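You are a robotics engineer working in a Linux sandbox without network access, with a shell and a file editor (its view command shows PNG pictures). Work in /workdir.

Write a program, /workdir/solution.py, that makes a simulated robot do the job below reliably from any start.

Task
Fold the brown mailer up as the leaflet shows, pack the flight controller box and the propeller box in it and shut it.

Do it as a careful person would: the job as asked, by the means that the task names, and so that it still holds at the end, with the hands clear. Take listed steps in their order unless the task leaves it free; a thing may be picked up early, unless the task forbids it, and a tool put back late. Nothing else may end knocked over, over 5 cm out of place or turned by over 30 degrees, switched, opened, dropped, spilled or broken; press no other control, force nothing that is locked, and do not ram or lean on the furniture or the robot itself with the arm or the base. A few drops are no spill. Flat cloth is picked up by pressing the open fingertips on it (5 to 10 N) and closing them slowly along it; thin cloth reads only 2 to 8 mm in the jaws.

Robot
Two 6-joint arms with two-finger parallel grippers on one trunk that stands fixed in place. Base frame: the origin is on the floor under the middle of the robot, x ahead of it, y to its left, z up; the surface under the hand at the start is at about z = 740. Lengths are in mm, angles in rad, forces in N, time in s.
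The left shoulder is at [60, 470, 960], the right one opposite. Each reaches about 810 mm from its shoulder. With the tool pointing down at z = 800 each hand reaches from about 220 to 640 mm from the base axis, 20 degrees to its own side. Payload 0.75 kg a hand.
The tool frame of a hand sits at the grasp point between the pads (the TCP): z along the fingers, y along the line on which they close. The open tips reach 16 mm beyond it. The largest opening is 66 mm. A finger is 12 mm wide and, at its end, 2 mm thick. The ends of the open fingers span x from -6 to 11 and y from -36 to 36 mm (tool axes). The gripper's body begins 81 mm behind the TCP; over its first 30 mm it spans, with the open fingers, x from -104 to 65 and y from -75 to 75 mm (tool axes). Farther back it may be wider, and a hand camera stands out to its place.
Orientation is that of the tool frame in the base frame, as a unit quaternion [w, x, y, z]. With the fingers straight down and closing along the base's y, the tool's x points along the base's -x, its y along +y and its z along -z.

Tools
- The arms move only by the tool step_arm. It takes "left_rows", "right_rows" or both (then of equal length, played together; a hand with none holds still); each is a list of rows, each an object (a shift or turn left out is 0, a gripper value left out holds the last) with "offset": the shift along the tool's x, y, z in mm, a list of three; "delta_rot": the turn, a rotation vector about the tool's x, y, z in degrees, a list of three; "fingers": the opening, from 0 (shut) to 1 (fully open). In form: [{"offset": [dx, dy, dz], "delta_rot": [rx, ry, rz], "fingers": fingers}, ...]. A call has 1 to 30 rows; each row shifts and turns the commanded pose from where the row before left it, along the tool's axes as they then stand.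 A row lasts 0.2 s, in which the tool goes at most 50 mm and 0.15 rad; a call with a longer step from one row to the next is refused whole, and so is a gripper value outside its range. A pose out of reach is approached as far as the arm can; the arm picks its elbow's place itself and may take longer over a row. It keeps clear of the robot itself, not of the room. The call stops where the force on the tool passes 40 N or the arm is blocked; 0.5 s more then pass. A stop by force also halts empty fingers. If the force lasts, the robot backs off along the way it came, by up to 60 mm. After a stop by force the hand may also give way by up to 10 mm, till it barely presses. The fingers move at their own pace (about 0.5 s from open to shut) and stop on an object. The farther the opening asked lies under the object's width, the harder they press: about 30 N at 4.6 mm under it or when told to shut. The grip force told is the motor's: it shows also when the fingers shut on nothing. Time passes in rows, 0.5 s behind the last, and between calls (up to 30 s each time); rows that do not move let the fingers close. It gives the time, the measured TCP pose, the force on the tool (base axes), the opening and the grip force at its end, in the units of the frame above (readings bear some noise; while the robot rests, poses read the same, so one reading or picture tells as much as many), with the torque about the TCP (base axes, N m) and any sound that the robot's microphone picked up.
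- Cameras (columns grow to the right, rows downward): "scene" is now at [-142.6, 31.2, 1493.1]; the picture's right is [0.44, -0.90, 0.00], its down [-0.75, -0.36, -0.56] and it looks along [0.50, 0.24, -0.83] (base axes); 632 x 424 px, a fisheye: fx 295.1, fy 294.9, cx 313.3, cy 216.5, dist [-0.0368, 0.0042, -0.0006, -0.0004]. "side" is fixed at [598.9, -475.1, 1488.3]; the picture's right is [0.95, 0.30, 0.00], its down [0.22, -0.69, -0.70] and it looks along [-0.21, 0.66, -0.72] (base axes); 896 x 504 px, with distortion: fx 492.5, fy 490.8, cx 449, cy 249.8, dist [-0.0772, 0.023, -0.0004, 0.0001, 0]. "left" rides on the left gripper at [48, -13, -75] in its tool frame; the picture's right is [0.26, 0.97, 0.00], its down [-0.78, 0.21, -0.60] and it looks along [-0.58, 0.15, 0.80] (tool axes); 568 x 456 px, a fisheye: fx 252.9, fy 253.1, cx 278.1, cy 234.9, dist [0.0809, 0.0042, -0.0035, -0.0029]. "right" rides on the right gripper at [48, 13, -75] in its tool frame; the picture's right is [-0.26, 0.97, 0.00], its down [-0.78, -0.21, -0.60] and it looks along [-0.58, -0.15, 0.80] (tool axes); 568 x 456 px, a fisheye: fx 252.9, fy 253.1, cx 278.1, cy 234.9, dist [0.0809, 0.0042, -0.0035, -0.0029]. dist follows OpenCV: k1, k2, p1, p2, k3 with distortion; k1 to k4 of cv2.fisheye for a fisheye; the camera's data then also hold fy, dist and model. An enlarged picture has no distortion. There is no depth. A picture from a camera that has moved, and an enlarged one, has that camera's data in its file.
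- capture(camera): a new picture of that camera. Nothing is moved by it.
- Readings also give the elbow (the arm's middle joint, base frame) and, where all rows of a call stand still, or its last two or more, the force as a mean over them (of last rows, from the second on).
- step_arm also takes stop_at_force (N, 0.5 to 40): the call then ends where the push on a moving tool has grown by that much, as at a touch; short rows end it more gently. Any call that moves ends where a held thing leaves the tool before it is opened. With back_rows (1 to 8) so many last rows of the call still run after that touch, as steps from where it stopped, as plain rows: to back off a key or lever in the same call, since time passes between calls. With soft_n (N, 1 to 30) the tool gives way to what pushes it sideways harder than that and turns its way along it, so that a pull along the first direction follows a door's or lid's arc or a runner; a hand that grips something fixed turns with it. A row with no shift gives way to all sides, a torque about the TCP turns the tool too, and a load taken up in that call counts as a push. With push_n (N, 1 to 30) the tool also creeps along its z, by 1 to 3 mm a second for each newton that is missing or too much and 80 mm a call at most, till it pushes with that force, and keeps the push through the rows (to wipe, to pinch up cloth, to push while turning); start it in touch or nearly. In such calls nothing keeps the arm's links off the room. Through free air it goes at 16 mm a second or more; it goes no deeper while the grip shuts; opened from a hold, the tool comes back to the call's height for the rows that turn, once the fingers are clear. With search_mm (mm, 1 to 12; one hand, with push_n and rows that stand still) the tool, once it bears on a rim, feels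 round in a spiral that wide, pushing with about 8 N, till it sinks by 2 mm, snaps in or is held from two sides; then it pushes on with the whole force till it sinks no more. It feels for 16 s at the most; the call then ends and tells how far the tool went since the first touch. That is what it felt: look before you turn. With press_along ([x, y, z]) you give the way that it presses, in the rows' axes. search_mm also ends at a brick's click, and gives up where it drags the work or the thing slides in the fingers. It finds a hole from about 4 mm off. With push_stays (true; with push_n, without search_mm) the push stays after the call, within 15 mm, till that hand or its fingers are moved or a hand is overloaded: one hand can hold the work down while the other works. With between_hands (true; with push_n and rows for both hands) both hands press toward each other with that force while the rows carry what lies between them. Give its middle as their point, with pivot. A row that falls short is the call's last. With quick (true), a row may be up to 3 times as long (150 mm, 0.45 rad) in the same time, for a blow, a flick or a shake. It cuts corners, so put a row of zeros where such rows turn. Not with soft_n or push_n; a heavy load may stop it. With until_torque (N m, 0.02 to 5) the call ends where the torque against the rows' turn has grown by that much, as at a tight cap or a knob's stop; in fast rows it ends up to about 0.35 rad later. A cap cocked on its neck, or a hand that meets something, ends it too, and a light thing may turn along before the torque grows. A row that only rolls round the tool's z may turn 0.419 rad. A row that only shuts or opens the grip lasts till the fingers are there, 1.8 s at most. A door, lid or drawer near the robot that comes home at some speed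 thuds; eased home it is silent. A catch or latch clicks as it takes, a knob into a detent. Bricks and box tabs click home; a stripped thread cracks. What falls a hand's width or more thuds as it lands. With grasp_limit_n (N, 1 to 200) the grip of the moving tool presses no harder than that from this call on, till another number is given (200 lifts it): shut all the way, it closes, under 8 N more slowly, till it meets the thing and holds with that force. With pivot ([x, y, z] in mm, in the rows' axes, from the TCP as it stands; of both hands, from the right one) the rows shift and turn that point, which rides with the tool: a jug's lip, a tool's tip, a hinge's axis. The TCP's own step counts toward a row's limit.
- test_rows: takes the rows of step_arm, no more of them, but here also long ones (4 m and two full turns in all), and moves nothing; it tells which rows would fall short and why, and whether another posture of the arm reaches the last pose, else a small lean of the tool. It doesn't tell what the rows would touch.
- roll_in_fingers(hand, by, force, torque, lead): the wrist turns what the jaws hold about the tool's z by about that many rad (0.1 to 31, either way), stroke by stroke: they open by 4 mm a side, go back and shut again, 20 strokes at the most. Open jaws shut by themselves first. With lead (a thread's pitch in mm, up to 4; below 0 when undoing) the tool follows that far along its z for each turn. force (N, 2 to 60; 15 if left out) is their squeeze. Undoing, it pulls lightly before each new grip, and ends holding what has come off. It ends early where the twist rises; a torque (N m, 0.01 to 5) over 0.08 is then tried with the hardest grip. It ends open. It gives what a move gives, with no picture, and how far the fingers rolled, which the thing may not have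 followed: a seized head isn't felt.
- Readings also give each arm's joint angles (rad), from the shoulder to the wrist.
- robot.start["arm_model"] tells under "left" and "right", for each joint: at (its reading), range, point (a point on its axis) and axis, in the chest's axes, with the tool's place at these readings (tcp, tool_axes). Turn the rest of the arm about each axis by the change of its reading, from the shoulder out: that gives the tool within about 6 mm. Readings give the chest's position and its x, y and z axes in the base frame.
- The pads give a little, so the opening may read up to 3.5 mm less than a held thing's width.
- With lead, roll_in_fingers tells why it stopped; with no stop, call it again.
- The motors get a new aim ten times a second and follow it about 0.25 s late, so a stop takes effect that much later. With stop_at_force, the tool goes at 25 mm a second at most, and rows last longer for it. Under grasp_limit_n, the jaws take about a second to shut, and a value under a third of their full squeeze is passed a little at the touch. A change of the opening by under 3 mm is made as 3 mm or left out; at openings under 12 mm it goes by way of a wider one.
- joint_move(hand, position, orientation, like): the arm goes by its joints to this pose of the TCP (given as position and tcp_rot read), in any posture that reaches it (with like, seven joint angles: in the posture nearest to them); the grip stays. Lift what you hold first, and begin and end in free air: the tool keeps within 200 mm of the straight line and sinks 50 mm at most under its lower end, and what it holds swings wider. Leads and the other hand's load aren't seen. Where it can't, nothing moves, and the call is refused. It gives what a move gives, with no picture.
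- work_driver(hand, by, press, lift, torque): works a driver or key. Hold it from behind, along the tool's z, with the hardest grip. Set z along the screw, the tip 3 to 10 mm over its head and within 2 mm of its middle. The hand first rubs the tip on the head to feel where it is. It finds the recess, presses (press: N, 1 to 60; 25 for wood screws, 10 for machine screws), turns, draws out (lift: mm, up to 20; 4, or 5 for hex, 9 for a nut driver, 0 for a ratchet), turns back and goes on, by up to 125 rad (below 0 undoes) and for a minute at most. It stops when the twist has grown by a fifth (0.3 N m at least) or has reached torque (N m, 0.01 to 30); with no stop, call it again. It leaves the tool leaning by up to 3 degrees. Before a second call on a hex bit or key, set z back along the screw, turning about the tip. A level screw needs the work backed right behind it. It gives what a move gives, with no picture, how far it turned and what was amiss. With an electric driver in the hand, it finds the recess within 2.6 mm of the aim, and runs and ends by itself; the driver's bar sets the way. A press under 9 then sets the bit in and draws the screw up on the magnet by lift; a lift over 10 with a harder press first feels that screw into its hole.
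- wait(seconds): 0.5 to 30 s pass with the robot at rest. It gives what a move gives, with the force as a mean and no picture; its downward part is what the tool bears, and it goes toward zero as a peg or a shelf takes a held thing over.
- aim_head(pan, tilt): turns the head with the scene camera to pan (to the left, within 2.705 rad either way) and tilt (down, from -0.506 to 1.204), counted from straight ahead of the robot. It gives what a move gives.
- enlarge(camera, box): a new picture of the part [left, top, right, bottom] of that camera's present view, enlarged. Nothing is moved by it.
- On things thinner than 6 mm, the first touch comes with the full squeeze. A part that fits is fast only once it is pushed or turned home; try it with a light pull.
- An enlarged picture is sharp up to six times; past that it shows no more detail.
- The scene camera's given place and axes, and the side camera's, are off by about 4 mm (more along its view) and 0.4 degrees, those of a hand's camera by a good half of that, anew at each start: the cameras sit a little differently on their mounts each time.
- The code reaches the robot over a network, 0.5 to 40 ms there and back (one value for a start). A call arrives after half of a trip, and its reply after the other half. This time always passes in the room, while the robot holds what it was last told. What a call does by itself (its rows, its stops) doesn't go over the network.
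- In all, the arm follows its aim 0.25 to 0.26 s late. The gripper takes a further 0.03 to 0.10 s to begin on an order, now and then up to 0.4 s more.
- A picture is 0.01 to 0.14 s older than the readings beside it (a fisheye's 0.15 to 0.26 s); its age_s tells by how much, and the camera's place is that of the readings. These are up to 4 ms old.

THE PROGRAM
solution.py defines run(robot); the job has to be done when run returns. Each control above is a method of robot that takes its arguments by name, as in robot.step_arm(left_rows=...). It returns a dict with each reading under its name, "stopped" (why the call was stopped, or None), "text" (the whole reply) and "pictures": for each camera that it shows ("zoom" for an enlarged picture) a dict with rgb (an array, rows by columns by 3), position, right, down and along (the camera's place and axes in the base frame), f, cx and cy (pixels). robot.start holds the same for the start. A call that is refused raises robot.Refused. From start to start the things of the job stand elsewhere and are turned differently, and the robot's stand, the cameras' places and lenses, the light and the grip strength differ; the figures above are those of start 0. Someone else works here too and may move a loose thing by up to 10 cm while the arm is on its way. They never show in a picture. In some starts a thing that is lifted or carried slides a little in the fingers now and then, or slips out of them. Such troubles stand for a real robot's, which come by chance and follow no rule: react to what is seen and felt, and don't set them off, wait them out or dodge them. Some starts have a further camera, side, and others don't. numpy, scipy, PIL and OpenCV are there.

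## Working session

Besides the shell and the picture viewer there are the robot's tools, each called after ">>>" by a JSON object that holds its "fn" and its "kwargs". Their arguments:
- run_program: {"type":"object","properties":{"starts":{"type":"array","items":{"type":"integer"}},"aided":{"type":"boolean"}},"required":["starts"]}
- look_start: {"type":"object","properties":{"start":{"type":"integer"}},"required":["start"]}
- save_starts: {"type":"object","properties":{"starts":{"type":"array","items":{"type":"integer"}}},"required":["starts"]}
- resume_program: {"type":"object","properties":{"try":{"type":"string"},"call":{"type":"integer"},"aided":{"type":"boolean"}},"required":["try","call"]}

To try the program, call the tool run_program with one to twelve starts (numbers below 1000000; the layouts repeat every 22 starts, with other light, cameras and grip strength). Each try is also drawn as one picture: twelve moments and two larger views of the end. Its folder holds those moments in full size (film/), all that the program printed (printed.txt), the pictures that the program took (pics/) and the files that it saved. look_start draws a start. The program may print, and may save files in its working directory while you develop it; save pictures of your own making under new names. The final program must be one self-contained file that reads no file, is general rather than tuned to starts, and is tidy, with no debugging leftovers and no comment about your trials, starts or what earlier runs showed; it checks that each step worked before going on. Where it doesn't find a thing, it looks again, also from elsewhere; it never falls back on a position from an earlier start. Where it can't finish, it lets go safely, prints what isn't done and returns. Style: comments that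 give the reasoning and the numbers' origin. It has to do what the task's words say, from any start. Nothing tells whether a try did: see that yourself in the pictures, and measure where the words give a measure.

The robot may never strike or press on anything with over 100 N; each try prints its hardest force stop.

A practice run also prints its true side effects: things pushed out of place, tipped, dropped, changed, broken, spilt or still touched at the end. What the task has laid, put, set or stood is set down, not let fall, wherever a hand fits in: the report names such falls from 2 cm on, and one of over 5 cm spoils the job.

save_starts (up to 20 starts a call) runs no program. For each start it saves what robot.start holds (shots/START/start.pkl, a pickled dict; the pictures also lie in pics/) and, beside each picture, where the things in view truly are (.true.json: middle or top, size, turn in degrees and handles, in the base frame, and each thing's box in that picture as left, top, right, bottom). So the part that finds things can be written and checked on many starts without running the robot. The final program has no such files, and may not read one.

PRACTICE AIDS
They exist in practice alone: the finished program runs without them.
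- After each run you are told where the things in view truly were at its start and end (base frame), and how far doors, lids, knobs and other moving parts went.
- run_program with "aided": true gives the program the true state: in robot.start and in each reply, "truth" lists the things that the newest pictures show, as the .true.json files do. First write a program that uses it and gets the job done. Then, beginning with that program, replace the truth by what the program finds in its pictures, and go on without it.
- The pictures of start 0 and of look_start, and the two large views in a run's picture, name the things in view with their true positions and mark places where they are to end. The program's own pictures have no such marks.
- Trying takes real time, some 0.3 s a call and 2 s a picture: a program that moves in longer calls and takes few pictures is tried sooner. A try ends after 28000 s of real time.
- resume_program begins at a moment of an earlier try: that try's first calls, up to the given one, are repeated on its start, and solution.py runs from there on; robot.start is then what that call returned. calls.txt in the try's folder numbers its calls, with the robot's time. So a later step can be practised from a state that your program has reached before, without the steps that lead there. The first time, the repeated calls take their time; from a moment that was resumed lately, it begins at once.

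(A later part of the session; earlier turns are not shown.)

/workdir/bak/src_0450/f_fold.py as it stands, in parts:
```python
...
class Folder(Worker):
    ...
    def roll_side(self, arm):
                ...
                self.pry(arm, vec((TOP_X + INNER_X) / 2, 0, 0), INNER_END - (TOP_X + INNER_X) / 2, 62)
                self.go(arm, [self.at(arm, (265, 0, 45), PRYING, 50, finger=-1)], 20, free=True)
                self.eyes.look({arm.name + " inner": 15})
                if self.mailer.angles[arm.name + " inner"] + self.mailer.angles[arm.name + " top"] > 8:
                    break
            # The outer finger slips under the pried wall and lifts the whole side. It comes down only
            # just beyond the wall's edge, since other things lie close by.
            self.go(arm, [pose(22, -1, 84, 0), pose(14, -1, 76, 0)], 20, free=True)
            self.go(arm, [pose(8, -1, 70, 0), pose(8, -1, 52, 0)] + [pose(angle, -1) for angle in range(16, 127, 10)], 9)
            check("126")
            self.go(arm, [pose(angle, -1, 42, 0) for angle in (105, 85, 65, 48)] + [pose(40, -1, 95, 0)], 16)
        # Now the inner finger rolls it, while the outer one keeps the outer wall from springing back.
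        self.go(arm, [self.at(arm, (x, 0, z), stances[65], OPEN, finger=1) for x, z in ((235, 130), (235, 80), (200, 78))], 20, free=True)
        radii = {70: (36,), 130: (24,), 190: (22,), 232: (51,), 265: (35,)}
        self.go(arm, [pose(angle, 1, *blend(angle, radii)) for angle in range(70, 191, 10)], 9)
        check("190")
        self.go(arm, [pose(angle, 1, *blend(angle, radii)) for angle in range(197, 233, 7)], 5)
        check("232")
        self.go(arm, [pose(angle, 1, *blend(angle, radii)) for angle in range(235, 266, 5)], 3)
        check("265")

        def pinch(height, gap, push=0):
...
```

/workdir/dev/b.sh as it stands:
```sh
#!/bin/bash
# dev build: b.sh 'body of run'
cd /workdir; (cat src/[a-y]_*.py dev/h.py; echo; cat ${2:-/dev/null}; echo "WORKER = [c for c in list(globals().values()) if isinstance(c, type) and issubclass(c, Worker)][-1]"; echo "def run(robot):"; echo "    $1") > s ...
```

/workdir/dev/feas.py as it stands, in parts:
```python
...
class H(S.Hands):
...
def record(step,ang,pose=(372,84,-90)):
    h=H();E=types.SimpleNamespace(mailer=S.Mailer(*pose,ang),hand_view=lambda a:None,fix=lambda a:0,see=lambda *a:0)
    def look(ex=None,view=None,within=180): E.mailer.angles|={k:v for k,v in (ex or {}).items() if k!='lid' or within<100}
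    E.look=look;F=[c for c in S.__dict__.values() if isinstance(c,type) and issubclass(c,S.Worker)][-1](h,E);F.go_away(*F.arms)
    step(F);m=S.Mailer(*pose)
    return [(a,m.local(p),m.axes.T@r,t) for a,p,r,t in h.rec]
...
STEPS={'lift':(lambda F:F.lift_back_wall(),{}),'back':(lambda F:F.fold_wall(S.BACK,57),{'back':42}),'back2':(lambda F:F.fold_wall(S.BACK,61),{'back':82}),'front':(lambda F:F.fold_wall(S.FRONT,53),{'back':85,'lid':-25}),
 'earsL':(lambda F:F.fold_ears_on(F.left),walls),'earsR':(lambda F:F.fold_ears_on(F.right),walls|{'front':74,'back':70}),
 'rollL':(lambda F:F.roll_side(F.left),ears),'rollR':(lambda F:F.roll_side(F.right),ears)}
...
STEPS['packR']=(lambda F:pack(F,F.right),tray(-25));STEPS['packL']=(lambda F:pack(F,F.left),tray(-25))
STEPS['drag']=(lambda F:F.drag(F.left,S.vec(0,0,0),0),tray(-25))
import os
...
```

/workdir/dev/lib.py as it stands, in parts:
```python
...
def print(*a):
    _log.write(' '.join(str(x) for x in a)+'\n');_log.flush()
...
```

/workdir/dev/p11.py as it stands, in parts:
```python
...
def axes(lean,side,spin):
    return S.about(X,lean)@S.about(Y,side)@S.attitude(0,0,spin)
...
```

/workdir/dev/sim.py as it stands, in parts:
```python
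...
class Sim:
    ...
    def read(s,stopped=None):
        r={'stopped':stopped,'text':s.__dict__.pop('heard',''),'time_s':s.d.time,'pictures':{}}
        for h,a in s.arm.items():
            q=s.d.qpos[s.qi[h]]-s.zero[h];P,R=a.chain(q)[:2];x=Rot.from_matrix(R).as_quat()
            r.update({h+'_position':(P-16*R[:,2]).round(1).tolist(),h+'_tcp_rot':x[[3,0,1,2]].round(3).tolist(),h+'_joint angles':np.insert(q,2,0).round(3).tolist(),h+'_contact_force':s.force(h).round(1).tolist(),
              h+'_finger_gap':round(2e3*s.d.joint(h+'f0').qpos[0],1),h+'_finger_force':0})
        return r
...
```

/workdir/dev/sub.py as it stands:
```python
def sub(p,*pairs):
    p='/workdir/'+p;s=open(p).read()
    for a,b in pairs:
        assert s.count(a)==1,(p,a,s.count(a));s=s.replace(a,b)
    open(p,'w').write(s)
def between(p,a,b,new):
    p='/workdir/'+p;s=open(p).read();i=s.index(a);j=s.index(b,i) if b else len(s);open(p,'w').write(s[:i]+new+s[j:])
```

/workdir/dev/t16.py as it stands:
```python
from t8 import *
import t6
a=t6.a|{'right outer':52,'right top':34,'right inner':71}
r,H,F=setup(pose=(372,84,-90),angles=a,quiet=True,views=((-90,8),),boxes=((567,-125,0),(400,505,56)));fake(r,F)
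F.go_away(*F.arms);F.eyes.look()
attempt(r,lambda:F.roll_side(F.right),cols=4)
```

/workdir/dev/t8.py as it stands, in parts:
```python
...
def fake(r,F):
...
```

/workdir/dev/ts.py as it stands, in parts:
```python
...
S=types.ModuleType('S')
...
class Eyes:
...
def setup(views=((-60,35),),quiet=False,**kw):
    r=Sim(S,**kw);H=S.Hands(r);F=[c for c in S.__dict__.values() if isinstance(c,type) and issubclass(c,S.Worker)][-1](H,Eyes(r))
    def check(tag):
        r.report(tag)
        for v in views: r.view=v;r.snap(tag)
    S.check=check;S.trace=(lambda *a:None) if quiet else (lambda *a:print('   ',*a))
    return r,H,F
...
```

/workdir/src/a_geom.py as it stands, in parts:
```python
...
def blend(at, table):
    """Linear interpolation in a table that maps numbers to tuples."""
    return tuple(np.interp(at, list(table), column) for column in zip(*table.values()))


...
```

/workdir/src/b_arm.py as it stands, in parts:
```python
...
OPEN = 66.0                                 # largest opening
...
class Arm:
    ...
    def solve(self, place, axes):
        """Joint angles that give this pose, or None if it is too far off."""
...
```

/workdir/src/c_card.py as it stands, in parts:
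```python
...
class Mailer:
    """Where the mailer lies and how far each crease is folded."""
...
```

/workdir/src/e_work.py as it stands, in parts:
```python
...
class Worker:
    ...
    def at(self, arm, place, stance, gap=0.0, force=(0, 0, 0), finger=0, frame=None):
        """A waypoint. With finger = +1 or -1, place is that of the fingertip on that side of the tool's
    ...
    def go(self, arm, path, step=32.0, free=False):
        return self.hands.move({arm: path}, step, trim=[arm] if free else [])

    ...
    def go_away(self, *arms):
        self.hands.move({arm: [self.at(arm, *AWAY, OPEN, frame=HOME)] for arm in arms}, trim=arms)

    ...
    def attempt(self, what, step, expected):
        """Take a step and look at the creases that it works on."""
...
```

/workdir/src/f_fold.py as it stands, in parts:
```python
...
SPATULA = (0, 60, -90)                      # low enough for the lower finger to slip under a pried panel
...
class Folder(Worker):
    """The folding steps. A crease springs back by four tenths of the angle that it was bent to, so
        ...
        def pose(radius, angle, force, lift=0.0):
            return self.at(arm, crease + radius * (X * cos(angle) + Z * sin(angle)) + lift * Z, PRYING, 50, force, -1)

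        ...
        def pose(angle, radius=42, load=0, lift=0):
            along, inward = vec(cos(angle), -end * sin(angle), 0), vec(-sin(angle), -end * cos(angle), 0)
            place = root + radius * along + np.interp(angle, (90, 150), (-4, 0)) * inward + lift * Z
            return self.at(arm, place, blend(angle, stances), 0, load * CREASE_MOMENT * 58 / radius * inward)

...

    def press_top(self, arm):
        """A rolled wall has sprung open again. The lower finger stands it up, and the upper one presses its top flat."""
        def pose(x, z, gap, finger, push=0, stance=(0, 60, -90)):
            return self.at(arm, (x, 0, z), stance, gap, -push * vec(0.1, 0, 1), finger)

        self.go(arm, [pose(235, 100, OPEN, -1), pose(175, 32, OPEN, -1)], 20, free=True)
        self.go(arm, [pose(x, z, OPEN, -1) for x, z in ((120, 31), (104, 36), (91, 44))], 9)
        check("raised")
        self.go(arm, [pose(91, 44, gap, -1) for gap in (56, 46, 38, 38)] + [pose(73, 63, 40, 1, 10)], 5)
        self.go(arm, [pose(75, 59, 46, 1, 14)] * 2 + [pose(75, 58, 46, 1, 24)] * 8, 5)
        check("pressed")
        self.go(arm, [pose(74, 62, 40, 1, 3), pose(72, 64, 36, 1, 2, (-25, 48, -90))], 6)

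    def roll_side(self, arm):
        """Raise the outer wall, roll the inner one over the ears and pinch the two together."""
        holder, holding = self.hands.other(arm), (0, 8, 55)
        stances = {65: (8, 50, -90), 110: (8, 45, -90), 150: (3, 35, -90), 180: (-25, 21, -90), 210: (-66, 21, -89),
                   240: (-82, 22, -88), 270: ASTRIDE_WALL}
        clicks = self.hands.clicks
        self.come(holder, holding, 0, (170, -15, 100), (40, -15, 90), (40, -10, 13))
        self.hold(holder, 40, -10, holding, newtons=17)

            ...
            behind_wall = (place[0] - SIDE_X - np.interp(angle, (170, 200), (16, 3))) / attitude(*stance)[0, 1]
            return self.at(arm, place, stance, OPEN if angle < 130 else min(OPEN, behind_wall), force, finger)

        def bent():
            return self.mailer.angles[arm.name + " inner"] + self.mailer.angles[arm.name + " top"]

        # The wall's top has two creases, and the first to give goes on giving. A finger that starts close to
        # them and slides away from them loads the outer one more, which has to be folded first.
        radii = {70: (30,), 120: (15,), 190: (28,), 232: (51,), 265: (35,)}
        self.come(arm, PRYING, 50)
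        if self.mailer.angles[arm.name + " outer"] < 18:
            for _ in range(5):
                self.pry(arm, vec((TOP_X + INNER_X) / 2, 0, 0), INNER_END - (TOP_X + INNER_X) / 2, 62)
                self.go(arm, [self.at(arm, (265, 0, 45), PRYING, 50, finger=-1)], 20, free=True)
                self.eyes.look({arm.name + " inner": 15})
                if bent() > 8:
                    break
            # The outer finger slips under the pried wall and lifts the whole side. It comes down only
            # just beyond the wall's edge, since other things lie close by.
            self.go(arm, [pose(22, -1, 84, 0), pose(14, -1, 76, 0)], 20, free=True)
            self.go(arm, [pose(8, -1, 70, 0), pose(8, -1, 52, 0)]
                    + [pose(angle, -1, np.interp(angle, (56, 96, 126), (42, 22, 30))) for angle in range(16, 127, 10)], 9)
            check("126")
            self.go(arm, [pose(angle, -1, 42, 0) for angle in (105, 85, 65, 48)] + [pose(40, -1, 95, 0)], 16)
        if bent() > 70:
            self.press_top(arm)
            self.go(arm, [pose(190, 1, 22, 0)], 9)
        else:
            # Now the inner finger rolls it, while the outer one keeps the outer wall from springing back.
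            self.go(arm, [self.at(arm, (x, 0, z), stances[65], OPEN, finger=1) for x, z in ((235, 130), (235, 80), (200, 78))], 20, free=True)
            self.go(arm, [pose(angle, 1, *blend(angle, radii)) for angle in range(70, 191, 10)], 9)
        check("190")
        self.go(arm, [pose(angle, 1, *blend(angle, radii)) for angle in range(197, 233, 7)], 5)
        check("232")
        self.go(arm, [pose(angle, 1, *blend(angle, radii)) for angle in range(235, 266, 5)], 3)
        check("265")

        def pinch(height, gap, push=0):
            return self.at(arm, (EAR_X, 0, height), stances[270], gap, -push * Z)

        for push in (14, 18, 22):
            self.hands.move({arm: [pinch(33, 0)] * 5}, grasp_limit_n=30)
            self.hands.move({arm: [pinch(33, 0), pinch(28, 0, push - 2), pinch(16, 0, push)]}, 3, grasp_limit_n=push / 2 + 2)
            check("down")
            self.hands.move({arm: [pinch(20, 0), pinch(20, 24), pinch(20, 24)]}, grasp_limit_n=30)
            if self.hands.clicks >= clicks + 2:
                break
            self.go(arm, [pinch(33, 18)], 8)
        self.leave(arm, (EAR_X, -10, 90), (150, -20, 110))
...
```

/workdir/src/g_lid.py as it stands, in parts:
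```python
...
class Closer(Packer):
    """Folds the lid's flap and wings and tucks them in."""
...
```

```bash
cd /workdir/dev; python3 - <<'E'
from sub import *
between('src/f_fold.py','    def press_top','    def roll_side','')
between('src/f_fold.py','        if bent() > 70:','        check("232")','''        if bent() > 70:
            # A rolled wall has sprung open again. The outer finger stands it up, and the hand turns about that finger.
            self.go(arm, [self.at(arm, (x, 0, z), SPATULA, OPEN, finger=-1) for x, z in ((235, 100), (175, 32))], 20, free=True)
            self.go(arm, [self.at(arm, (x, 0, z), SPATULA, OPEN, finger=-1) for x, z in ((120, 31), (104, 36), (94, 44))]
                    + [self.at(arm, (95, 0, 44), (-25, 45, -90), 40, finger=-1)], 9)
            self.go(arm, [pose(angle, 1, radius) for angle, radius in ((220, 33), (226, 42), (232, 51))], 5)
        else:
            # Now the inner finger rolls it, while the outer one keeps the outer wall from springing back.
            self.go(arm, [self.at(arm, (x, 0, z), stances[65], OPEN, finger=1) for x, z in ((235, 130), (235, 80), (200, 78))], 20, free=True)
            self.go(arm, [pose(angle, 1, *blend(angle, radii)) for angle in range(70, 191, 10)], 9)
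            check("190")
            self.go(arm, [pose(angle, 1, *blend(angle, radii)) for angle in range(197, 233, 7)], 5)
''')
sub('src/f_fold.py',('for push in (14, 18, 22):','for push in (14, 20, 26):'))
E
timeout 300 python3 t16.py 2>&1 | cut -c1-260 | sed -E 's/front=.*RFE=[0-9\/]+ RBE=[0-9\/]+//'; cat > t17.py <<'E'
from t8 import *
import t6
for side in('left','right'):
  a={k:v for k,v in t6.a.items() if not(k.endswith(('outer','top','inner')) and (side=='left' or k.startswith('right')))}|{side+' inner':20,'lid':-28}
  r,H,F=setup(pose=(372,84,-90),angles=a,quiet=True,views=((-90,8),),boxes=((567,-125,0),(400,505,56)));fake(r,F)
  F.go_away(*F.arms);F.eyes.look();F.pry=lambda *a:None
  attempt(r,lambda:F.roll_side(getattr(F,side)),cols=4)
E
timeout 300 python3 t17.py 2>&1 | cut -c1-260 | sed -E 's/front=[^ ]* back=[^ ]* //; s/ [LR][FB]E=[0-9\/]+//g'; python3 feas.py roll pack | cut -c1-150
```

```text
   [click left ]
[232] t26 M(372,84,-90) tilt0  RO=87/52 RT=48/34 RI=99/71
      hits left f~left inner 5.8, left f~base 36.6, right f~right outer 4.4, right f~right inner 4.0
      NEAR right d405~right wing 0, right d405~lid 6, right d405~flap 5, left d405~right rail 9, right rail~left d405 9
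   [click right ]
[265] t28 M(372,84,-90) tilt0  RO=88/52 RT=88/47 RI=91/71
      hits left f~base 32.6, left f~left inner 0.0, right f~right inner 4.8, right f~right outer 3.9
      NEAR left d405~right rail 9, right rail~left d405 9
[down] t32 M(372,84,-90) tilt0  RO=90/52 RT=90/50 RI=91/71
      hits left f~base 31.9, left f~left inner 0.0, right f~right inner 34.2, right f~right outer 35.9
real 4.3 calls 15
[126] t24 M(372,84,-90) tilt0 lid=-28/-27 LO=88/45 LT=9/1 LI=36/23 LW=18/18
      hits right f~base 15.3, left f~left inner 3.6
[190] t36 M(372,84,-90) tilt0 lid=-28/-27 LO=90/48 LT=57/26 LI=46/23 LW=18/18
      hits right f~base 14.6, left f~left inner 5.9
[232] t39 M(372,84,-90) tilt0 lid=-28/-27 LO=86/50 LT=77/46 LI=64/31 LW=18/18
      hits right f~base 14.2, left f~left inner 3.8, left f~left outer 4.0
      NEAR left rail~right d405 9, right d405~left rail 9
   [click left ]
[265] t41 M(372,84,-90) tilt0 lid=-28/-27 LO=89/50 LT=89/47 LI=90/48 LW=18/18
      hits right f~base 14.1, left f~left inner 3.1, left f~left outer 4.4
      NEAR left rail~right d405 10, right d405~left rail 10
[down] t44 M(372,84,-90) tilt0 lid=-28/-27 LO=90/51 LT=91/49 LI=90/50 LW=18/18
      hits right f~base 14.0, left f~left inner 69.4, left f~left outer 37.2
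real 4.5 calls 19
   [click left ]
[126] t24 M(372,84,-90) tilt0 lid=-28/-27 LO=90/90 LT=90/90 LI=90/90 LW=18/18 RO=88/45 RT=8/0 RI=36/21
      hits left f~left inner 5.8, left f~base 36.6, right f~right inner 3.6
[190] t36 M(372,84,-90) tilt0 lid=-28/-27 LO=90/90 LT=90/90 LI=90/90 LW=18/18 RO=91/49 RT=64/30 RI=42/21
      hits left f~base 31.3, left f~left inner 0.0, right f~right inner 5.5
[232] t38 M(372,84,-90) tilt0 lid=-28/-27 LO=90/90 LT=90/90 LI=90/90 LW=18/18 RO=87/49 RT=79/47 RI=66/31
      hits left f~base 29.6, left f~left inner 0.0, right f~right inner 3.9
      NEAR left d405~right rail 10, right rail~left d405 10
   [click right ]
[265] t40 M(372,84,-90) tilt0 lid=-28/-27 LO=90/90 LT=90/90 LI=90/90 LW=18/18 RO=89/50 RT=89/47 RI=90/48
      hits left f~base 29.3, left f~left inner 0.0, right f~right outer 1.1, right f~right inner 3.2
      NEAR left d405~right rail 9, right rail~left d405 9
[down] t44 M(372,84,-90) tilt0 lid=-28/-27 LO=90/90 LT=90/90 LI=90/90 LW=18/18 RO=90/51 RT=91/50 RI=90/50
      hits left f~base 29.0, left f~left inner 0.0, right f~right inner 55.9, right f~right outer 36.1
real 6.8 calls 19
== rollL 83
x358  25/ 49  24/ 49  23/ 44 | 21/ 49  20/ 49  19/ 44 | 16/ 49  15/ 49  14/ 44 |
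x372  23/ 63  21/ 63  20/ 58 | 18/ 63  17/ 63  15/ 58 | 13/ 63  11/ 63  10/ 58 |
x385  20/ 76  18/ 76  17/ 71 | 15/ 76  13/ 76  11/ 71 |  9/ 76   7/ 76   5/ 71 |
== rollR 83
x358  32/ 44  40/ 49  43/ 49 | 34/ 44  40/ 49  40/ 49 | 35/ 44  36/ 49  37/ 49 |
x372  35/ 58  41/ 63  42/ 63 | 36/ 58  38/ 63  38/ 63 | 33/ 58  34/ 63  35/ 63 |
x385  38/ 71  39/ 76  40/ 76 | 35/ 71  36/ 76  37/ 76 | 31/ 71  32/ 76  33/ 76 |
== packR 13
x358  15/-13  17/  6  18/ 19 |  9/-13  11/  6  13/ 19 |  1/-13   4/  6   6/ 19 |
x372  12/  1  14/ 20  15/ 33 |  5/  1   7/ 20   9/ 33 |-100/  1  -1/ 20   2/ 33 |
x385   8/ 14  10/ 33  12/ 46 | -0/ 14   3/ 33   5/ 46 |-100/ 14 -100/ 33 -100/ 46 |
     6 r1 take_to_tray:152 set_down:107#0
     3 r far take_to_tray:143 carry:98#1
     1 r far take_to_tray:143 carry:98#0
== packL 13
x358  34/ 21  33/  6  33/-13 | 33/ 21  32/  6  32/-13 | 29/ 21  30/  6  30/-13 |
x372  34/ 35  35/ 20  35/  1 | 30/ 35  33/ 20  33/  1 | 26/ 35  32/ 20  31/  1 |
x385  31/ 48  37/ 33  36/ 14 | 28/ 48  35/ 33  34/ 14 | 24/ 48  34/ 33  33/ 14 |
```

```bash
cd /workdir/dev; python3 - <<'E'
from sub import *
sub('src/f_fold.py',('(-25, 45, -90), 40, finger=-1)','(-40, 48, -90), 40, finger=-1)'))
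E
timeout 300 python3 t16.py 2>&1 | grep -A2 232 | cut -c1-260 | sed -E 's/front=.*RFE=[0-9\/]+ RBE=[0-9\/]+//'
cat > t18.py <<'E'
from t8 import *
import t6,re,io,contextlib
src=open('/workdir/src/f_fold.py').read()
R0='{70: (30,), 120: (15,), 190: (28,), 232: (51,), 265: (35,)}';S0='(56, 96, 126), (42, 22, 30)'
for r2,s1 in (('{70: (36,), 130: (24,), 190: (22,), 232: (51,), 265: (35,)}','(56, 96, 126), (42, 42, 42)'),(R0,'(56, 96, 126), (42, 42, 42)'),(R0,S0),(R0,'(56, 86, 126), (42, 18, 34)'),(R0,'(46, 86, 126), (42, 14, 26)'),
   ('{70: (24,), 110: (12,), 150: (20,), 190: (32,), 232: (51,), 265: (35,)}',S0),('{70: (24,), 120: (12,), 190: (22,), 232: (51,), 265: (35,)}',S0)):
  ns=S.__dict__;exec(src.replace(R0,r2).replace(S0,s1),ns);S.Closer.roll_side=S.Folder.roll_side;out=''
  for side in('left','right'):
    a={k:v for k,v in t6.a.items() if not(k.endswith(('outer','top','inner')) and (side=='left' or k.startswith('right')))}|{side+' inner':20,'lid':-28}
    b=io.StringIO()
    with contextlib.redirect_stdout(b):
        r,H,F=setup(pose=(372,84,-90),angles=a,quiet=True,views=(),boxes=((567,-125,0),(400,505,56)));fake(r,F)
        F.go_away(*F.arms);F.eyes.look();F.pry=lambda *a:None
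        attempt(r,lambda:S.Folder.roll_side(F,getattr(F,side)),cols=4)
    c=side[0].upper();out+=' | '+' '.join(f'{t}/{i}' for t,i in re.findall(rf'\[(?:126|190|232)\].*{c}T=(\d+)\S* {c}I=(\d+)',b.getvalue()))
  print(r2[:50],s1,out,flush=True)
E
timeout 500 python3 t18.py
```

```text
[232] t48 M(372,84,-90) tilt0  RO=31/52 RT=36/26 RI=111/84
      hits left f~left inner 215.9, left f~base 36.6, right f~right outer 187.5, right f~right inner 297.5, right f~right top 326.8, right rail~right wing 26.6, right f~right front ear 94.9, right f~front 123.4, left d405~right d405 372.2, left fisheye~left wi
      NEAR right d405~right wing 8, right d405~lid 10, right d405~flap 4, right rail~right wing -0, left d405~right rail 0, right rail~left d405 0, left d405~right fisheye 10, right fisheye~left d405 10, left d405~right finger1 4, left d405~right d405 -0, righ
{70: (36,), 130: (24,), 190: (22,), 232: (51,), 26 (56, 96, 126), (42, 42, 42)  | 5/37 61/42 79/64 | 6/38 62/42 80/63
{70: (30,), 120: (15,), 190: (28,), 232: (51,), 26 (56, 96, 126), (42, 42, 42)  | 5/37 62/41 78/64 | 6/38 64/41 80/62
{70: (30,), 120: (15,), 190: (28,), 232: (51,), 26 (56, 96, 126), (42, 22, 30)  | 9/36 57/46 77/64 | 8/36 64/42 79/66
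{70: (30,), 120: (15,), 190: (28,), 232: (51,), 26 (56, 86, 126), (42, 18, 34)  | 22/56 41/69 42/101 | 18/52 45/61 54/92
{70: (30,), 120: (15,), 190: (28,), 232: (51,), 26 (46, 86, 126), (42, 14, 26)  | 16/27 104/20 113/55 | 13/27 44/66 56/87
{70: (24,), 110: (12,), 150: (20,), 190: (32,), 23 (56, 96, 126), (42, 22, 30)  | 9/36 57/45 76/65 | 8/36 61/43 70/72
{70: (24,), 120: (12,), 190: (22,), 232: (51,), 26 (56, 96, 126), (42, 22, 30)  | 9/36 63/43 76/65 | 8/36 67/40 78/67Traceback (most recent call last):
  File "/workdir/dev/ts.py", line 24, in attempt
    for s in steps: s()
                    ~^^
  File "/workdir/dev/t18.py", line 14, in <lambda>
    attempt(r,lambda:S.Folder.roll_side(F,getattr(F,side)),cols=4)
                     ~~~~~~~~~~~~~~~~~~^^^^^^^^^^^^^^^^^^^
  File "<string>", line 279, in roll_side
S.Snag: the tabs did not click
```

```bash
cd /workdir/dev; python3 - <<'E'
from sub import *
sub('src/f_fold.py',('(-40, 48, -90), 40, finger=-1)','(-8, 40, -90), 40, finger=-1)'),
('''            self.go(arm, [pose(8, -1, 70, 0), pose(8, -1, 52, 0)]
                    + [pose(angle, -1, np.interp(angle, (56, 96, 126), (42, 22, 30))) for angle in range(16, 127, 10)], 9)
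''','''            self.go(arm, [pose(8, -1, 70, 0), pose(8, -1, 52, 0)] + [pose(angle, -1) for angle in range(16, 127, 10)], 9)
'''),('{70: (30,), 120: (15,), 190: (28,),','{70: (28,), 115: (16,), 190: (31,),'))
sub('dev/feas.py',("STEPS['drag']=","STEPS['reR']=(lambda F:F.roll_side(F.right),ears|{'right outer':52,'right top':34,'right inner':70});STEPS['reL']=(lambda F:F.roll_side(F.left),ears|{'left outer':52,'left top':34,'left inner':70})\nSTEPS['drag']="))
E
timeout 300 python3 t16.py 2>&1 | grep -A2 232 | cut -c1-260 | sed -E 's/front=.*RFE=[0-9\/]+ RBE=[0-9\/]+//'; python3 feas.py re roll| cut -c1-150
cat > t19.py <<'E'
from feas import *
np.set_printoptions(precision=2,suppress=True,linewidth=200)
for n in('reR','reL'):
  for a,p,r,t in record(*STEPS[n])[3:16]:
    m=S.Mailer(372,84,-90);print(a.name,p.round(),a.solve(m.origin+m.axes@p,m.axes@r),t[-12:])
E
python3 t19.py
```

```text
[232] t25 M(372,84,-90) tilt0  RO=87/52 RT=46/34 RI=101/71
      hits left f~left inner 5.8, left f~base 36.6, right f~right outer 3.0, right f~right inner 3.8
      NEAR right d405~right wing 8, right d405~lid 10, right d405~flap 8, left d405~right rail 9, right rail~left d405 9
== rollL 83
x358  25/ 49  24/ 49  23/ 44 | 21/ 49  20/ 49  19/ 44 | 16/ 49  15/ 49  14/ 44 |
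x372  23/ 63  21/ 63  20/ 58 | 18/ 63  17/ 63  15/ 58 | 13/ 63  11/ 63  10/ 58 |
x385  20/ 76  18/ 76  17/ 71 | 15/ 76  13/ 76  11/ 71 |  9/ 76   7/ 76   5/ 71 |
== rollR 83
x358  32/ 44  41/ 49  43/ 49 | 34/ 44  40/ 49  40/ 49 | 35/ 44  36/ 49  37/ 49 |
x372  35/ 58  41/ 63  42/ 63 | 36/ 58  38/ 63  38/ 63 | 33/ 58  34/ 63  35/ 63 |
x385  38/ 71  39/ 76  40/ 76 | 35/ 71  36/ 76  37/ 76 | 31/ 71  32/ 76  33/ 76 |
== reR 33
x358  16/ 44  27/ 49  38/ 49 | 16/ 44  27/ 49  38/ 49 | 16/ 44  27/ 49  37/ 49 |
x372  18/ 58  29/ 63  40/ 63 | 18/ 58  29/ 63  38/ 63 | 18/ 58  29/ 63  35/ 63 |
x385  21/ 71  32/ 76  40/ 76 | 21/ 71  32/ 76  37/ 76 | 21/ 71  32/ 76  33/ 76 |
== reL 33
x358  25/ 49  24/ 49  23/ 44 | 21/ 49  20/ 49  19/ 44 | 16/ 49  15/ 49  14/ 44 |
x372  23/ 63  21/ 63  20/ 58 | 18/ 63  17/ 63  15/ 58 | 13/ 63  11/ 63  10/ 58 |
x385  20/ 76  18/ 76  17/ 71 | 15/ 76  13/ 76  11/ 71 |  9/ 76   7/ 76   5/ 71 |
left [-40. -10.  13.] [ 0.81  0.6   1.73  0.15  0.72 -1.83] 14 come:62#3
left [-40. -10.   4.] [ 0.81  0.62  1.73  0.15  0.7  -1.83] 5 hold:231#0
left [-40. -10.   4.] [ 0.81  0.62  1.73  0.15  0.7  -1.83] 5 hold:236#0
right [235.  -0. 120.] [0.73 0.35 1.75 0.18 0.93 0.63] 34 come:62#0
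right [218.  -0. 129.] [ 0.44  0.38  2.12  1.57  0.9  -0.81] l_side:250#0
right [158.  -0.  61.] [ 0.59  0.63  1.99  1.8   0.83 -0.97] l_side:250#1
right [103.  -0.  60.] [ 0.7   0.69  1.85  1.83  0.75 -0.88] l_side:251#0
right [87. -0. 65.] [ 0.73  0.69  1.8   1.81  0.73 -0.83] l_side:251#1
right [77. -0. 73.] [ 0.75  0.69  1.77  1.79  0.71 -0.78] l_side:251#2
right [80. -1. 57.] [ 0.86  0.63  1.69  1.06  0.41 -0.05] l_side:251#3
right [78.  1. 46.] [ 1.08  0.76  1.34 -0.36  0.8   1.28] l_side:253#0
right [76.  1. 36.] [ 1.09  0.79  1.31 -0.38  0.82  1.3 ] l_side:253#1
right [75.  1. 26.] [ 1.1   0.82  1.29 -0.4   0.83  1.31] l_side:253#2
right [ 40. -10.  13.] [ 1.01  1.02  0.89  0.08  1.12 -1.55] 14 come:62#3
right [ 40. -10.   4.] [ 1.01  1.04  0.89  0.08  1.1  -1.55] 5 hold:231#0
right [ 40. -10.   4.] [ 1.01  1.04  0.89  0.08  1.1  -1.55] 5 hold:236#0
left [-235.    0.  120.] [0.34 0.1  2.11 0.24 0.88 0.19] 34 come:62#0
left [-218.   -0.  129.] [-0.06  0.31  2.25  1.22  1.17 -0.94] l_side:250#0
left [-158.   -0.   61.] [ 0.13  0.53  2.23  1.48  1.04 -1.13] l_side:250#1
left [-103.   -0.   60.] [ 0.3   0.55  2.19  1.62  0.98 -1.1 ] l_side:251#0
left [-87.  -0.  65.] [ 0.34  0.54  2.17  1.64  0.96 -1.07] l_side:251#1
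left [-77.  -0.  73.] [ 0.37  0.52  2.16  1.65  0.94 -1.04] l_side:251#2
left [-80.  -1.  57.] [ 0.52  0.4   2.16  1.39  0.54 -0.71] l_side:251#3
left [-78.   1.  46.] [ 0.87  0.4   2.02 -0.46  0.44  1.24] l_side:253#0
left [-76.   1.  36.] [ 0.88  0.43  2.01 -0.52  0.44  1.3 ] l_side:253#1
left [-75.   1.  26.] [ 0.9   0.47  2.   -0.58  0.44  1.37] l_side:253#2
```

```bash
cd /workdir; dev/b.sh "Dev(robot,3300,'/workdir/runs/050_start12/st_roll_left.pkl').do('roll_sides','pack_both','fold_lid_parts','shut')"; sed -n 283,287p runs/050_start12/calls.txt | cut -c1-150
```

```text
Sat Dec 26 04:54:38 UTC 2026
283 613.2 s step_arm
284 613.2 s enlarge
285 621.0 s step_arm
286 622.6 s step_arm
287 623.5 s step_arm
```

>>> {"fn": "resume_program", "kwargs": {"try": "050_start12", "call": 284, "aided": true}}

```text
start 12: the program ran to its end; ended at 1050 s after 224 calls; force stops 0; side effects: none; picture: runs/051_start12/film.png
truly, at the start (base frame, mm): brown mailer middle [391.0, 174.0, 741.0], turned -132.0 degrees; flight controller box middle [316.0, -163.0, 749.0], turned -32.0 degrees; brown mailer inside top [394.0, 171.0, 743.0], turned -132.0 degrees; propeller box middle [366.0, 424.0, 749.0], turned 163.0 degrees; brown mailer left front ear middle [403.0, 317.0, 741.0], turned to -0.0 degrees (shut 90.0, open 0.0); brown mailer right inner wall middle [261.0, 29.0, 741.0], turned to 0.0 degrees (shut 90.0, open 0.0); brown mailer right wall top middle [284.0, 55.0, 741.0], turned to 0.0 degrees (shut 90.0, open 0.0); brown mailer right back ear middle [378.0, 30.0, 741.0], turned to 0.0 degrees (shut 90.0, open 0.0); brown mailer right outer wall middle [307.0, 81.0, 741.0], turned to -0.0 degrees (shut 90.0, open 0.0); brown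 mailer front wall middle [325.0, 232.0, 741.0], turned to 0.0 degrees (shut 90.0, open 0.0); brown mailer left outer wall middle [474.0, 267.0, 741.0], turned to -0.0 degrees (shut 90.0, open 0.0); brown mailer left wall top middle [497.0, 293.0, 741.0], turned to 0.0 degrees (shut 90.0, open 0.0); brown mailer right lid wing middle [451.0, -21.0, 741.0], turned to 0.0 degrees (shut 90.0, open 0.0); brown mailer left inner wall middle [520.0, 318.0, 741.0], turned to 0.0 degrees (shut 90.0, open 0.0); brown mailer right front ear middle [249.0, 146.0, 741.0], turned to -0.0 degrees (shut 90.0, open 0.0); small blue pack middle [298.0, -243.0, 749.0], turned -88.0 degrees
truly, at the end (base frame, mm): brown mailer middle [361.0, 70.0, 741.0], turned -95.0 degrees; flight controller box middle [356.0, 45.0, 752.0], turned 175.0 degrees; brown mailer inside top [365.0, 70.0, 743.0], turned -95.0 degrees; propeller box middle [367.0, 109.0, 752.0], turned 175.0 degrees; small red pack middle [298.0, -295.0, 749.0], turned -87.0 degrees; small white pack middle [298.0, -347.0, 749.0], turned -94.0 degrees; small blue pack middle [378.0, -295.0, 749.0], turned -92.0 degrees; small red pack middle [378.0, -347.0, 749.0], turned -93.0 degrees; small blue pack middle [298.0, -243.0, 749.0], turned -88.0 degrees; small white pack middle [378.0, -243.0, 749.0], turned -86.0 degrees; pack caddy middle [501.0, -295.0, 745.0], turned -90.0 degrees; brown mailer right wall top middle [353.0, -20.0, 805.0], turned to 84.3 degrees (shut 90.0, open 0.0); brown mailer right outer wall middle [353.0, -23.0, 773.0], turned to 89.6 degrees (shut 90.0, open 0.0); brown mailer right inner wall middle [354.0, -16.0, 774.0], turned to 95.1 degrees (shut 90.0, open 0.0); brown mailer right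 back ear middle [384.0, -22.0, 771.0], turned to 89.5 degrees (shut 90.0, open 0.0); brown mailer right lid wing middle [355.0, -10.0, 779.0], turned to 95.0 degrees (shut 90.0, open 0.0)
truly, parts that move: brown mailer left front ear turns from 90 (shut) to 0 (open) degrees: -0 at the start, -36.7 to 172 on the way, 89.5 at the end; brown mailer right inner wall turns from 90 (shut) to 0 (open) degrees: 0 at the start, -0.1 to 111.6 on the way, 95.1 at the end; brown mailer right wall top turns from 90 (shut) to 0 (open) degrees: 0 at the start, 0 to 97.8 on the way, 84.3 at the end; brown mailer right back ear turns from 90 (shut) to 0 (open) degrees: 0 at the start, -72.6 to 169.5 on the way, 89.5 at the end; brown mailer right outer wall turns from 90 (shut) to 0 (open) degrees: -0 at the start, -0.1 to 90.5 on the way, 89.6 at the end; brown mailer front wall turns from 90 (shut) to 0 (open) degrees: 0 at the start, 0 to 149.7 on the way, 89.2 at the end; brown mailer left outer wall turns from 90 (shut) to 0 (open) degrees: -0 at the start, -2.7 to 90.5 on the way, 89.6 at the end; brown mailer left wall top turns from 90 (shut) to 0 (open) degrees: 0 at the start, -0.2 to 98.7 on the way, 83.1 at the end
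```

```bash
cd /workdir; cat > dev/v.sh <<'E'
#!/bin/bash
# v.sh RUNDIR [from] [to]: compact log
sed -n "/${2:-.}/,/${3:-NEVER}/p" /workdir/runs/$1/log.txt | grep -v '^lag\|^carry\|^hold\|^box' | sed -E 's/ (L|R)(FE|BE|O)=(89|90)//g; s/ (L|R)(T=81|I=99)//g; s/front=(89|90) back=(89|90|91) //' | awk '/^look/{printf "%s", $0; next} /^      true/{sub(/^ +/," || "); printf "%s", $0; if ((getline)>0) {if ($0 ~ /^wing/) print " >> " $0; else if ($0 ~ /^look/) printf "\n%s", $0; else print "\n" $0}; next} {print}' | cut -c1-${4:-200}
E
chmod +x dev/v.sh; dev/v.sh 051_start12
```

```text
== stage roll_left call 284 t0 real 0
-- locking the right side wall
align [ 0.8 -3.9  0. ] 2.68
edge -0.37 [-3.6 -6.   0.1]
look 0.68 [372.7  92.2] -92.23 lid=-23 LW=6 RFE=92 RI=19  || true M[367.0, 95.0] -91.0 front=88 back=91 LI=98 RFE=94 RI=18
[126] M[367.0, 95.0, 741.0] y-91.0 t0 front=88 back=91 lid=-27 RT=8 RI=31  | l [ 39 -11  3] e[ 1 1 -0] F[-0 -0 20] g0 | r [ 44  0 125] e[ 1 -1 -3] F[ 4 -4 1] g66
[190] M[367.0, 95.0, 741.0] y-91.0 t0 front=88 back=91 RFE=94 RBE=92 RT=59 RI=43  | l [ 39 -11  3] e[ 1 1 -0] F[-1 -2 20] g0 | r [82 3 58] e[ 3 2 -1] F[ 6 -2 4] g45
[232] M[367.0, 95.0, 741.0] y-91.0 t0 front=88 back=91 RT=98 RI=45  | l [ 39 -11  3] e[ 1 1 -0] F[-1 -1 20] g0 | r [78 6 26] e[3 5 0] F[ 4 -2 3] g42
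  STOP call 307 stopped in row 7 (right hand): the held thing left the tool; the commanded pose is now the measured one
[265] M[366.0, 95.0, 742.0] y-92.0 t0 front=88 back=91 RT=70 RI=104  | l [ 39 -11  3] e[1 0 0] F[-3 2 9] g0 | r [91 4 31] e[2 3 1] F[-10  3 -5] g16
  SOUND call 312 ['heard: click, click']
[down] M[365.0, 94.0, 741.0] y-92.0 t0  | l [ 39 -13  3] e[ 0 -1 -0] F[-2 1 14] g0 | r [91 1 17] e[1 1 1] F[-2 2 9] g10
look 0.6 [368.8  93.3] -92.82 lid=-24 LW=6 RO=122  || true M[363.0, 96.0] -92.0 LI=98 LW=3 RI=98
== stage roll_right call 317 t683 real 137
== stage roll_sides call 317 t683 real 137
-- flight controller box True 0
look 0.66 [368.2  92.5] -92.67 lid=-24 LW=6  || true M[363.0, 96.0] -92.0 LW=3
align [  4.8 -24.5   0. ] 2.67
look 0.63 [364.6  68.1] -94.57 lid=-24 LW=6  || true M[361.0, 71.0] -94.0 LW=3
align [ 8.4 -0.1  0. ] 4.57
pick [-3.3 -2.4  1.8] 14 359.0
in hand 0.83 [-1.2  1.9  0. ]
down [-2.   0.5  6.5] 50.5
in tray [26.  -0.1  2.8] 271.57
-- propeller box True 0
look 0.65 [365.1  68. ] -94.51 lid=-24 LW=6  || true M[361.0, 71.0] -94.0 LW=3
align [7.9 0.  0. ] 4.51
pick [-0.6 -0.4  6.2] 14 416.0
in hand 0.8 [0. 0. 0.]
down [0.7 2.4 4.4] 38.6
in tray [-36.1   4.8   2.8] 270.51
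== stage pack_both call 370 t782 real 265
-- folding the flap and the left wing
align [7.9 0.  0. ] 4.51
[pinched] M[361.0, 72.0, 741.0] y-94.0 t0 lid=-25 LW=3  | l [ 54 120 204] e[-1 1 2] F[-1 5 1] g2 | r [31 -9 19] e[-1 -0 -0] F[-1 1 17] g0
[135] M[361.0, 72.0, 741.0] y-94.0 t0 lid=-25 flap=135 LW=3  | l [ 54 64 148] e[-1 2 -1] F[ 3 -4 2] g2 | r [31 -9 19] e[-1 -0 -0] F[-2 1 17] g0
[flap] M[361.0, 72.0, 741.0] y-94.0 t0 lid=-25  | l [194 38 229] e[0 0 0] F[-0 4 -2] g36 | r [31 -9 19] e[-1 -1 -1] F[ 0 1 18] g0
look 0.57 [365.2  69.3] -94.84 lid=-26 flap=81 LW=8  || true M[361.0, 72.0] -94.0 lid=-25 LI=98 RI=98
look 0.62 [365.7  69.4] -94.89 lid=-19 flap=67 LW=29  || true M[361.0, 72.0] -94.0 LI=98 LW=22 RI=98 >> wing -19.78 21.85 43.33
look 0.56 [365.1  69.7] -94.73 lid=-13 flap=66 LW=37  || true M[361.0, 72.0] -94.0 lid=-16 LI=98 LW=34 RI=98 >> wing -13.07 32.74 41.63
look 0.62 [365.2  69.2] -94.74 lid=-8 flap=66 LW=46  || true M[361.0, 72.0] -94.0 LI=98 LW=45 RI=98 >> wing -8.34 45.26 38.35
look 0.58 [365.4  69.2] -94.79 lid=-6 flap=66 LW=58  || true M[361.0, 72.0] -94.0 LI=98 LW=55 RI=98 >> wing -6.82 54.86 32.74
look 0.6 [365.2  69.1] -94.75 lid=-6 flap=66 LW=63  || true M[361.0, 72.0] -94.0 lid=-9 LW=60 RI=98 >> wing -6.17 59.72 26.73
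look 0.57 [365.1  69.2] -94.72 lid=-5 flap=66 LW=64  || true M[361.0, 72.0] -94.0 lid=-8 LW=62 RI=98 >> wing -5.38 60.86 24.32
look 0.56 [365.1  69.1] -94.69 lid=-3 flap=66 LW=62  || true M[361.0, 72.0] -94.0 lid=-7 LW=60 RI=98 >> wing -3.9 57.69 21.98
look 0.6 [365.   69.1] -94.73 lid=-3 flap=66 LW=61  || true M[361.0, 72.0] -94.0 lid=-6 LW=59 RI=98 >> wing -3.26 57.41 22.96
look 0.6 [364.9  69. ] -94.7 flap=66 LW=61  || true M[361.0, 72.0] -94.0 lid=-5 LW=59 RI=98 >> wing -2.39 56.89 22.42
look 0.56 [365.1  69.1] -94.74 flap=66 LW=58  || true M[361.0, 72.0] -94.0 lid=-4 LW=56 RI=98 >> wing -0.95 54.66 23.68
look 0.59 [364.9  69. ] -94.69 flap=66 LW=59  || true M[361.0, 72.0] -94.0 lid=-3 LW=56 RI=98 >> wing -0.13 54.52 23.69
look 0.6 [364.9  69.1] -94.68 flap=66 LW=57  || true M[361.0, 72.0] -94.0 LW=54 RI=98 >> wing 0.7 52.36 23.55
[w90] M[361.0, 72.0, 741.0] y-94.0 t0 lid=-2 LW=54  | l [ 96 64 121] e[-0 2 1] F[ 4 -4 1] g54 | r [ 32 -10 19] e[-1 -2 -0] F[ 1 0 16] g0
[w140] M[360.0, 72.0, 741.0] y-94.0 t0 lid=15 LT=83 LI=96 LW=32  | l [ 67 62 119] e[ 9 10 1] F[ 4 -2 4] g30 | r [ 32 -10 19] e[-0 -2 -0] F[ 1 -0 17] g0
[wing] M[354.0, 75.0, 741.0] y-89.0 t0 lid=4 LT=83 LI=96 LW=32  | l [197 49 115] e[0 0 0] F[-0 -1 -1] g54 | r [ 30 -13 19] e[-3 -5 -0] F[-0 0 17] g0
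look 0.63 [358.5  71.8] -89.9 lid=4 flap=69 LW=35  || true M[354.0, 75.0] -89.0 LT=83 LW=32 RI=98
-- folding the flap and the left wing
align [14.5 -3.8  0. ] -0.1
look 0.58 [358.8  72.2] -90.04 lid=8 flap=69 LW=56  || true M[354.0, 75.0] -89.0 LT=83 LI=96 LW=54 RI=98 >> wing 7.69 56.05 41.12
look 0.64 [359.   72.2] -90.07 lid=9 flap=69 LW=79  || true M[354.0, 75.0] -89.0 LT=83 LI=96 LW=76 RI=98 >> wing 8.76 79.3 40.71
look 0.63 [359.2  72. ] -90.06 lid=4 flap=69 LW=101  || true M[354.0, 75.0] -89.0 LT=83 LI=96 LW=99 RI=98 >> wing 3.13 102.15 43.92
[w90] M[354.0, 75.0, 741.0] y-89.0 t0 LT=83 LI=96 LW=99  | l [ 76 37 117] e[-3 3 0] F[ 0 4 -3] g54 | r [ 30 -12 19] e[-0 -0 -0] F[-2 1 18] g0
[w140] M[354.0, 75.0, 741.0] y-89.0 t0 lid=-4 flap=73 LT=83 LW=132  | l [ 57 48 121] e[-1 5 -0] F[ 3 -3 1] g31 | r [ 30 -12 19] e[-0 -0 -0] F[-2 0 18] g0
[wing] M[354.0, 75.0, 741.0] y-89.0 t0 LT=83 LI=96  | l [191 45 114] e[0 0 0] F[-0 -4 1] g54 | r [ 30 -12 19] e[-1 -1 0] F[-1 0 18] g0
look 0.66 [358.4  71.9] -90.0 flap=70 LW=99  || true M[354.0, 75.0] -89.0 LT=83 LW=97 RI=98
-- folding the flap and the right wing
align [14.6 -3.9  0. ] -0.0
look 0.58 [359.6  72. ] -90.1 lid=13 flap=69 LW=99 RW=14  || true M[354.0, 75.0] -89.0 lid=12 LT=83 LI=96 LW=97 RW=11 >> wing 12.81 9.09 43.21
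look 0.54 [359.2  71.8] -90.26 lid=21 flap=69 LW=102 RW=24  || true M[354.0, 75.0] -89.0 lid=18 LT=83 LI=96 LW=97 RW=23 >> wing 20.23 19.79 44.67
look 0.57 [358.7  72. ] -90.29 lid=18 flap=69 LW=105 RW=40  || true M[354.0, 75.0] -89.0 LT=83 LI=96 LW=97 RBE=91 RT=82 RW=39 >> wing 17.34 38.6 46.84
look 0.56 [358.9  72. ] -90.44 lid=17 flap=69 LW=106 RW=47  || true M[354.0, 75.0] -89.0 LT=83 LI=96 LW=97 RBE=91 RT=82 RW=46 >> wing 16.17 45.7 38.33
look 0.55 [358.8  72.1] -90.36 lid=18 flap=69 LW=106 RW=49  || true M[354.0, 75.0] -89.0 LT=83 LI=96 LW=97 RBE=91 RT=84 RW=49 >> wing 17.15 47.56 34.11
look 0.54 [358.8  72.1] -90.39 lid=17 flap=69 LW=109 RW=53  || true M[354.0, 75.0] -89.0 LT=83 LI=96 LW=97 RBE=91 RT=85 RW=52 >> wing 16.98 51.31 33.4
look 0.55 [359.   72.1] -90.44 lid=16 flap=69 LW=113 RW=64  || true M[354.0, 75.0] -89.0 LT=83 LI=96 LW=97 RT=84 RW=66 >> wing 15.57 65.64 35.22
look 0.54 [358.8  72. ] -90.45 lid=16 flap=69 LW=116 RW=73  || true M[354.0, 75.0] -89.0 LT=83 LI=96 LW=97 RT=84 RW=76 >> wing 15.36 75.33 27.2
look 0.52 [358.7  71.9] -90.55 lid=8 flap=69 LW=116 RW=90  || true M[354.0, 75.0] -89.0 LT=83 LI=96 RT=84 RI=95 RW=95 >> wing 7.19 96.56 37.54
[w90] M[354.0, 75.0, 741.0] y-89.0 t0 lid=2 LT=83 LI=96 RT=84 RI=95 RW=95  | l [ 39 -10 21] e[ 1 -1 -0] F[-1 1 17] g0 | r [ 80 39 120] e[-1 -0 1] F[ 1 1 -2] g55
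[w140] M[354.0, 75.0, 741.0] y-89.0 t0 lid=-6 flap=73 LT=83 LI=96 RT=84 RW=129  | l [ 39 -10 21] e[ 1 -1 -0] F[-1 1 18] g0 | r [ 62 51 123] e[3 4 1] F[ 6 -5 0] g30
[wing] M[354.0, 75.0, 741.0] y-89.0 t0 lid=-2 LT=83 LI=96 LW=97 RI=95 RW=96  | l [ 39 -10 21] e[ 2 -1 -0] F[ 0 1 19] g0 | r [192 46 117] e[0 0 0] F[-2 4 -4] g54
look 0.61 [357.6  72.1] -90.27 flap=69 LW=112 RW=94  || true M[354.0, 75.0] -89.0 LT=83 LI=96 LW=97 RT=84 RW=96
== stage fold_lid_parts call 479 t979 real 636
-- shutting the lid
align [15.4 -4.1  0. ] 0.27
[over] M[353.0, 75.0, 741.0] y-89.0 t0 back=90 flap=73 LT=83 LI=96 LW=97 RT=84 RW=96  | l [ 29 46 165] e[0 0 0] F[-3 7 -2] g66 | r [234  2 122] e[-1 2 3] F[ 1 -0 -1] g0
[45] M[350.0, 75.0, 741.0] y-89.0 t0 lid=39 flap=119 LT=83 LI=96 LW=95 RT=84 RW=95  | l [ 29 -13 120] e[-1 2 5] F[-1 2 3] g39 | r [234  2 122] e[-1 2 3] F[-0 0 -2] g0
  STOP call 488 stopped in row 3 (left hand): the held thing left the tool; the commanded pose is now the measured one
[70] M[352.0, 72.0, 741.0] y-88.0 t0 lid=64 flap=122 LT=83 LI=96 LW=95 RT=84 RW=95  | l [ 24 -27 86] e[-6 2 9] F[-1 -0 3] g36 | r [234  2 123] e[-0 0 0] F[-1 -1 -0] g0
[opened] M[361.0, 70.0, 741.0] y-95.0 t0 lid=77 flap=100 LT=83 LW=95 RT=84 RI=95 RW=95  | l [231  4 120] e[0 0 0] F[-1 0 2] g49 | r [ 56 -19 89] e[ 1 -6 -3] F[ 0 -0 4] g0
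look 0.4 [364.4  67.2] -95.39 lid=54 flap=-15 LW=114 RW=91  || true M[361.0, 70.0] -95.0 LT=83 LI=96 LW=95 RT=84
side view 90 78
[end] M[361.0, 70.0, 741.0] y-95.0 t0 RT=84 RI=95 
== stage shut call 508 t1050 real 728
```

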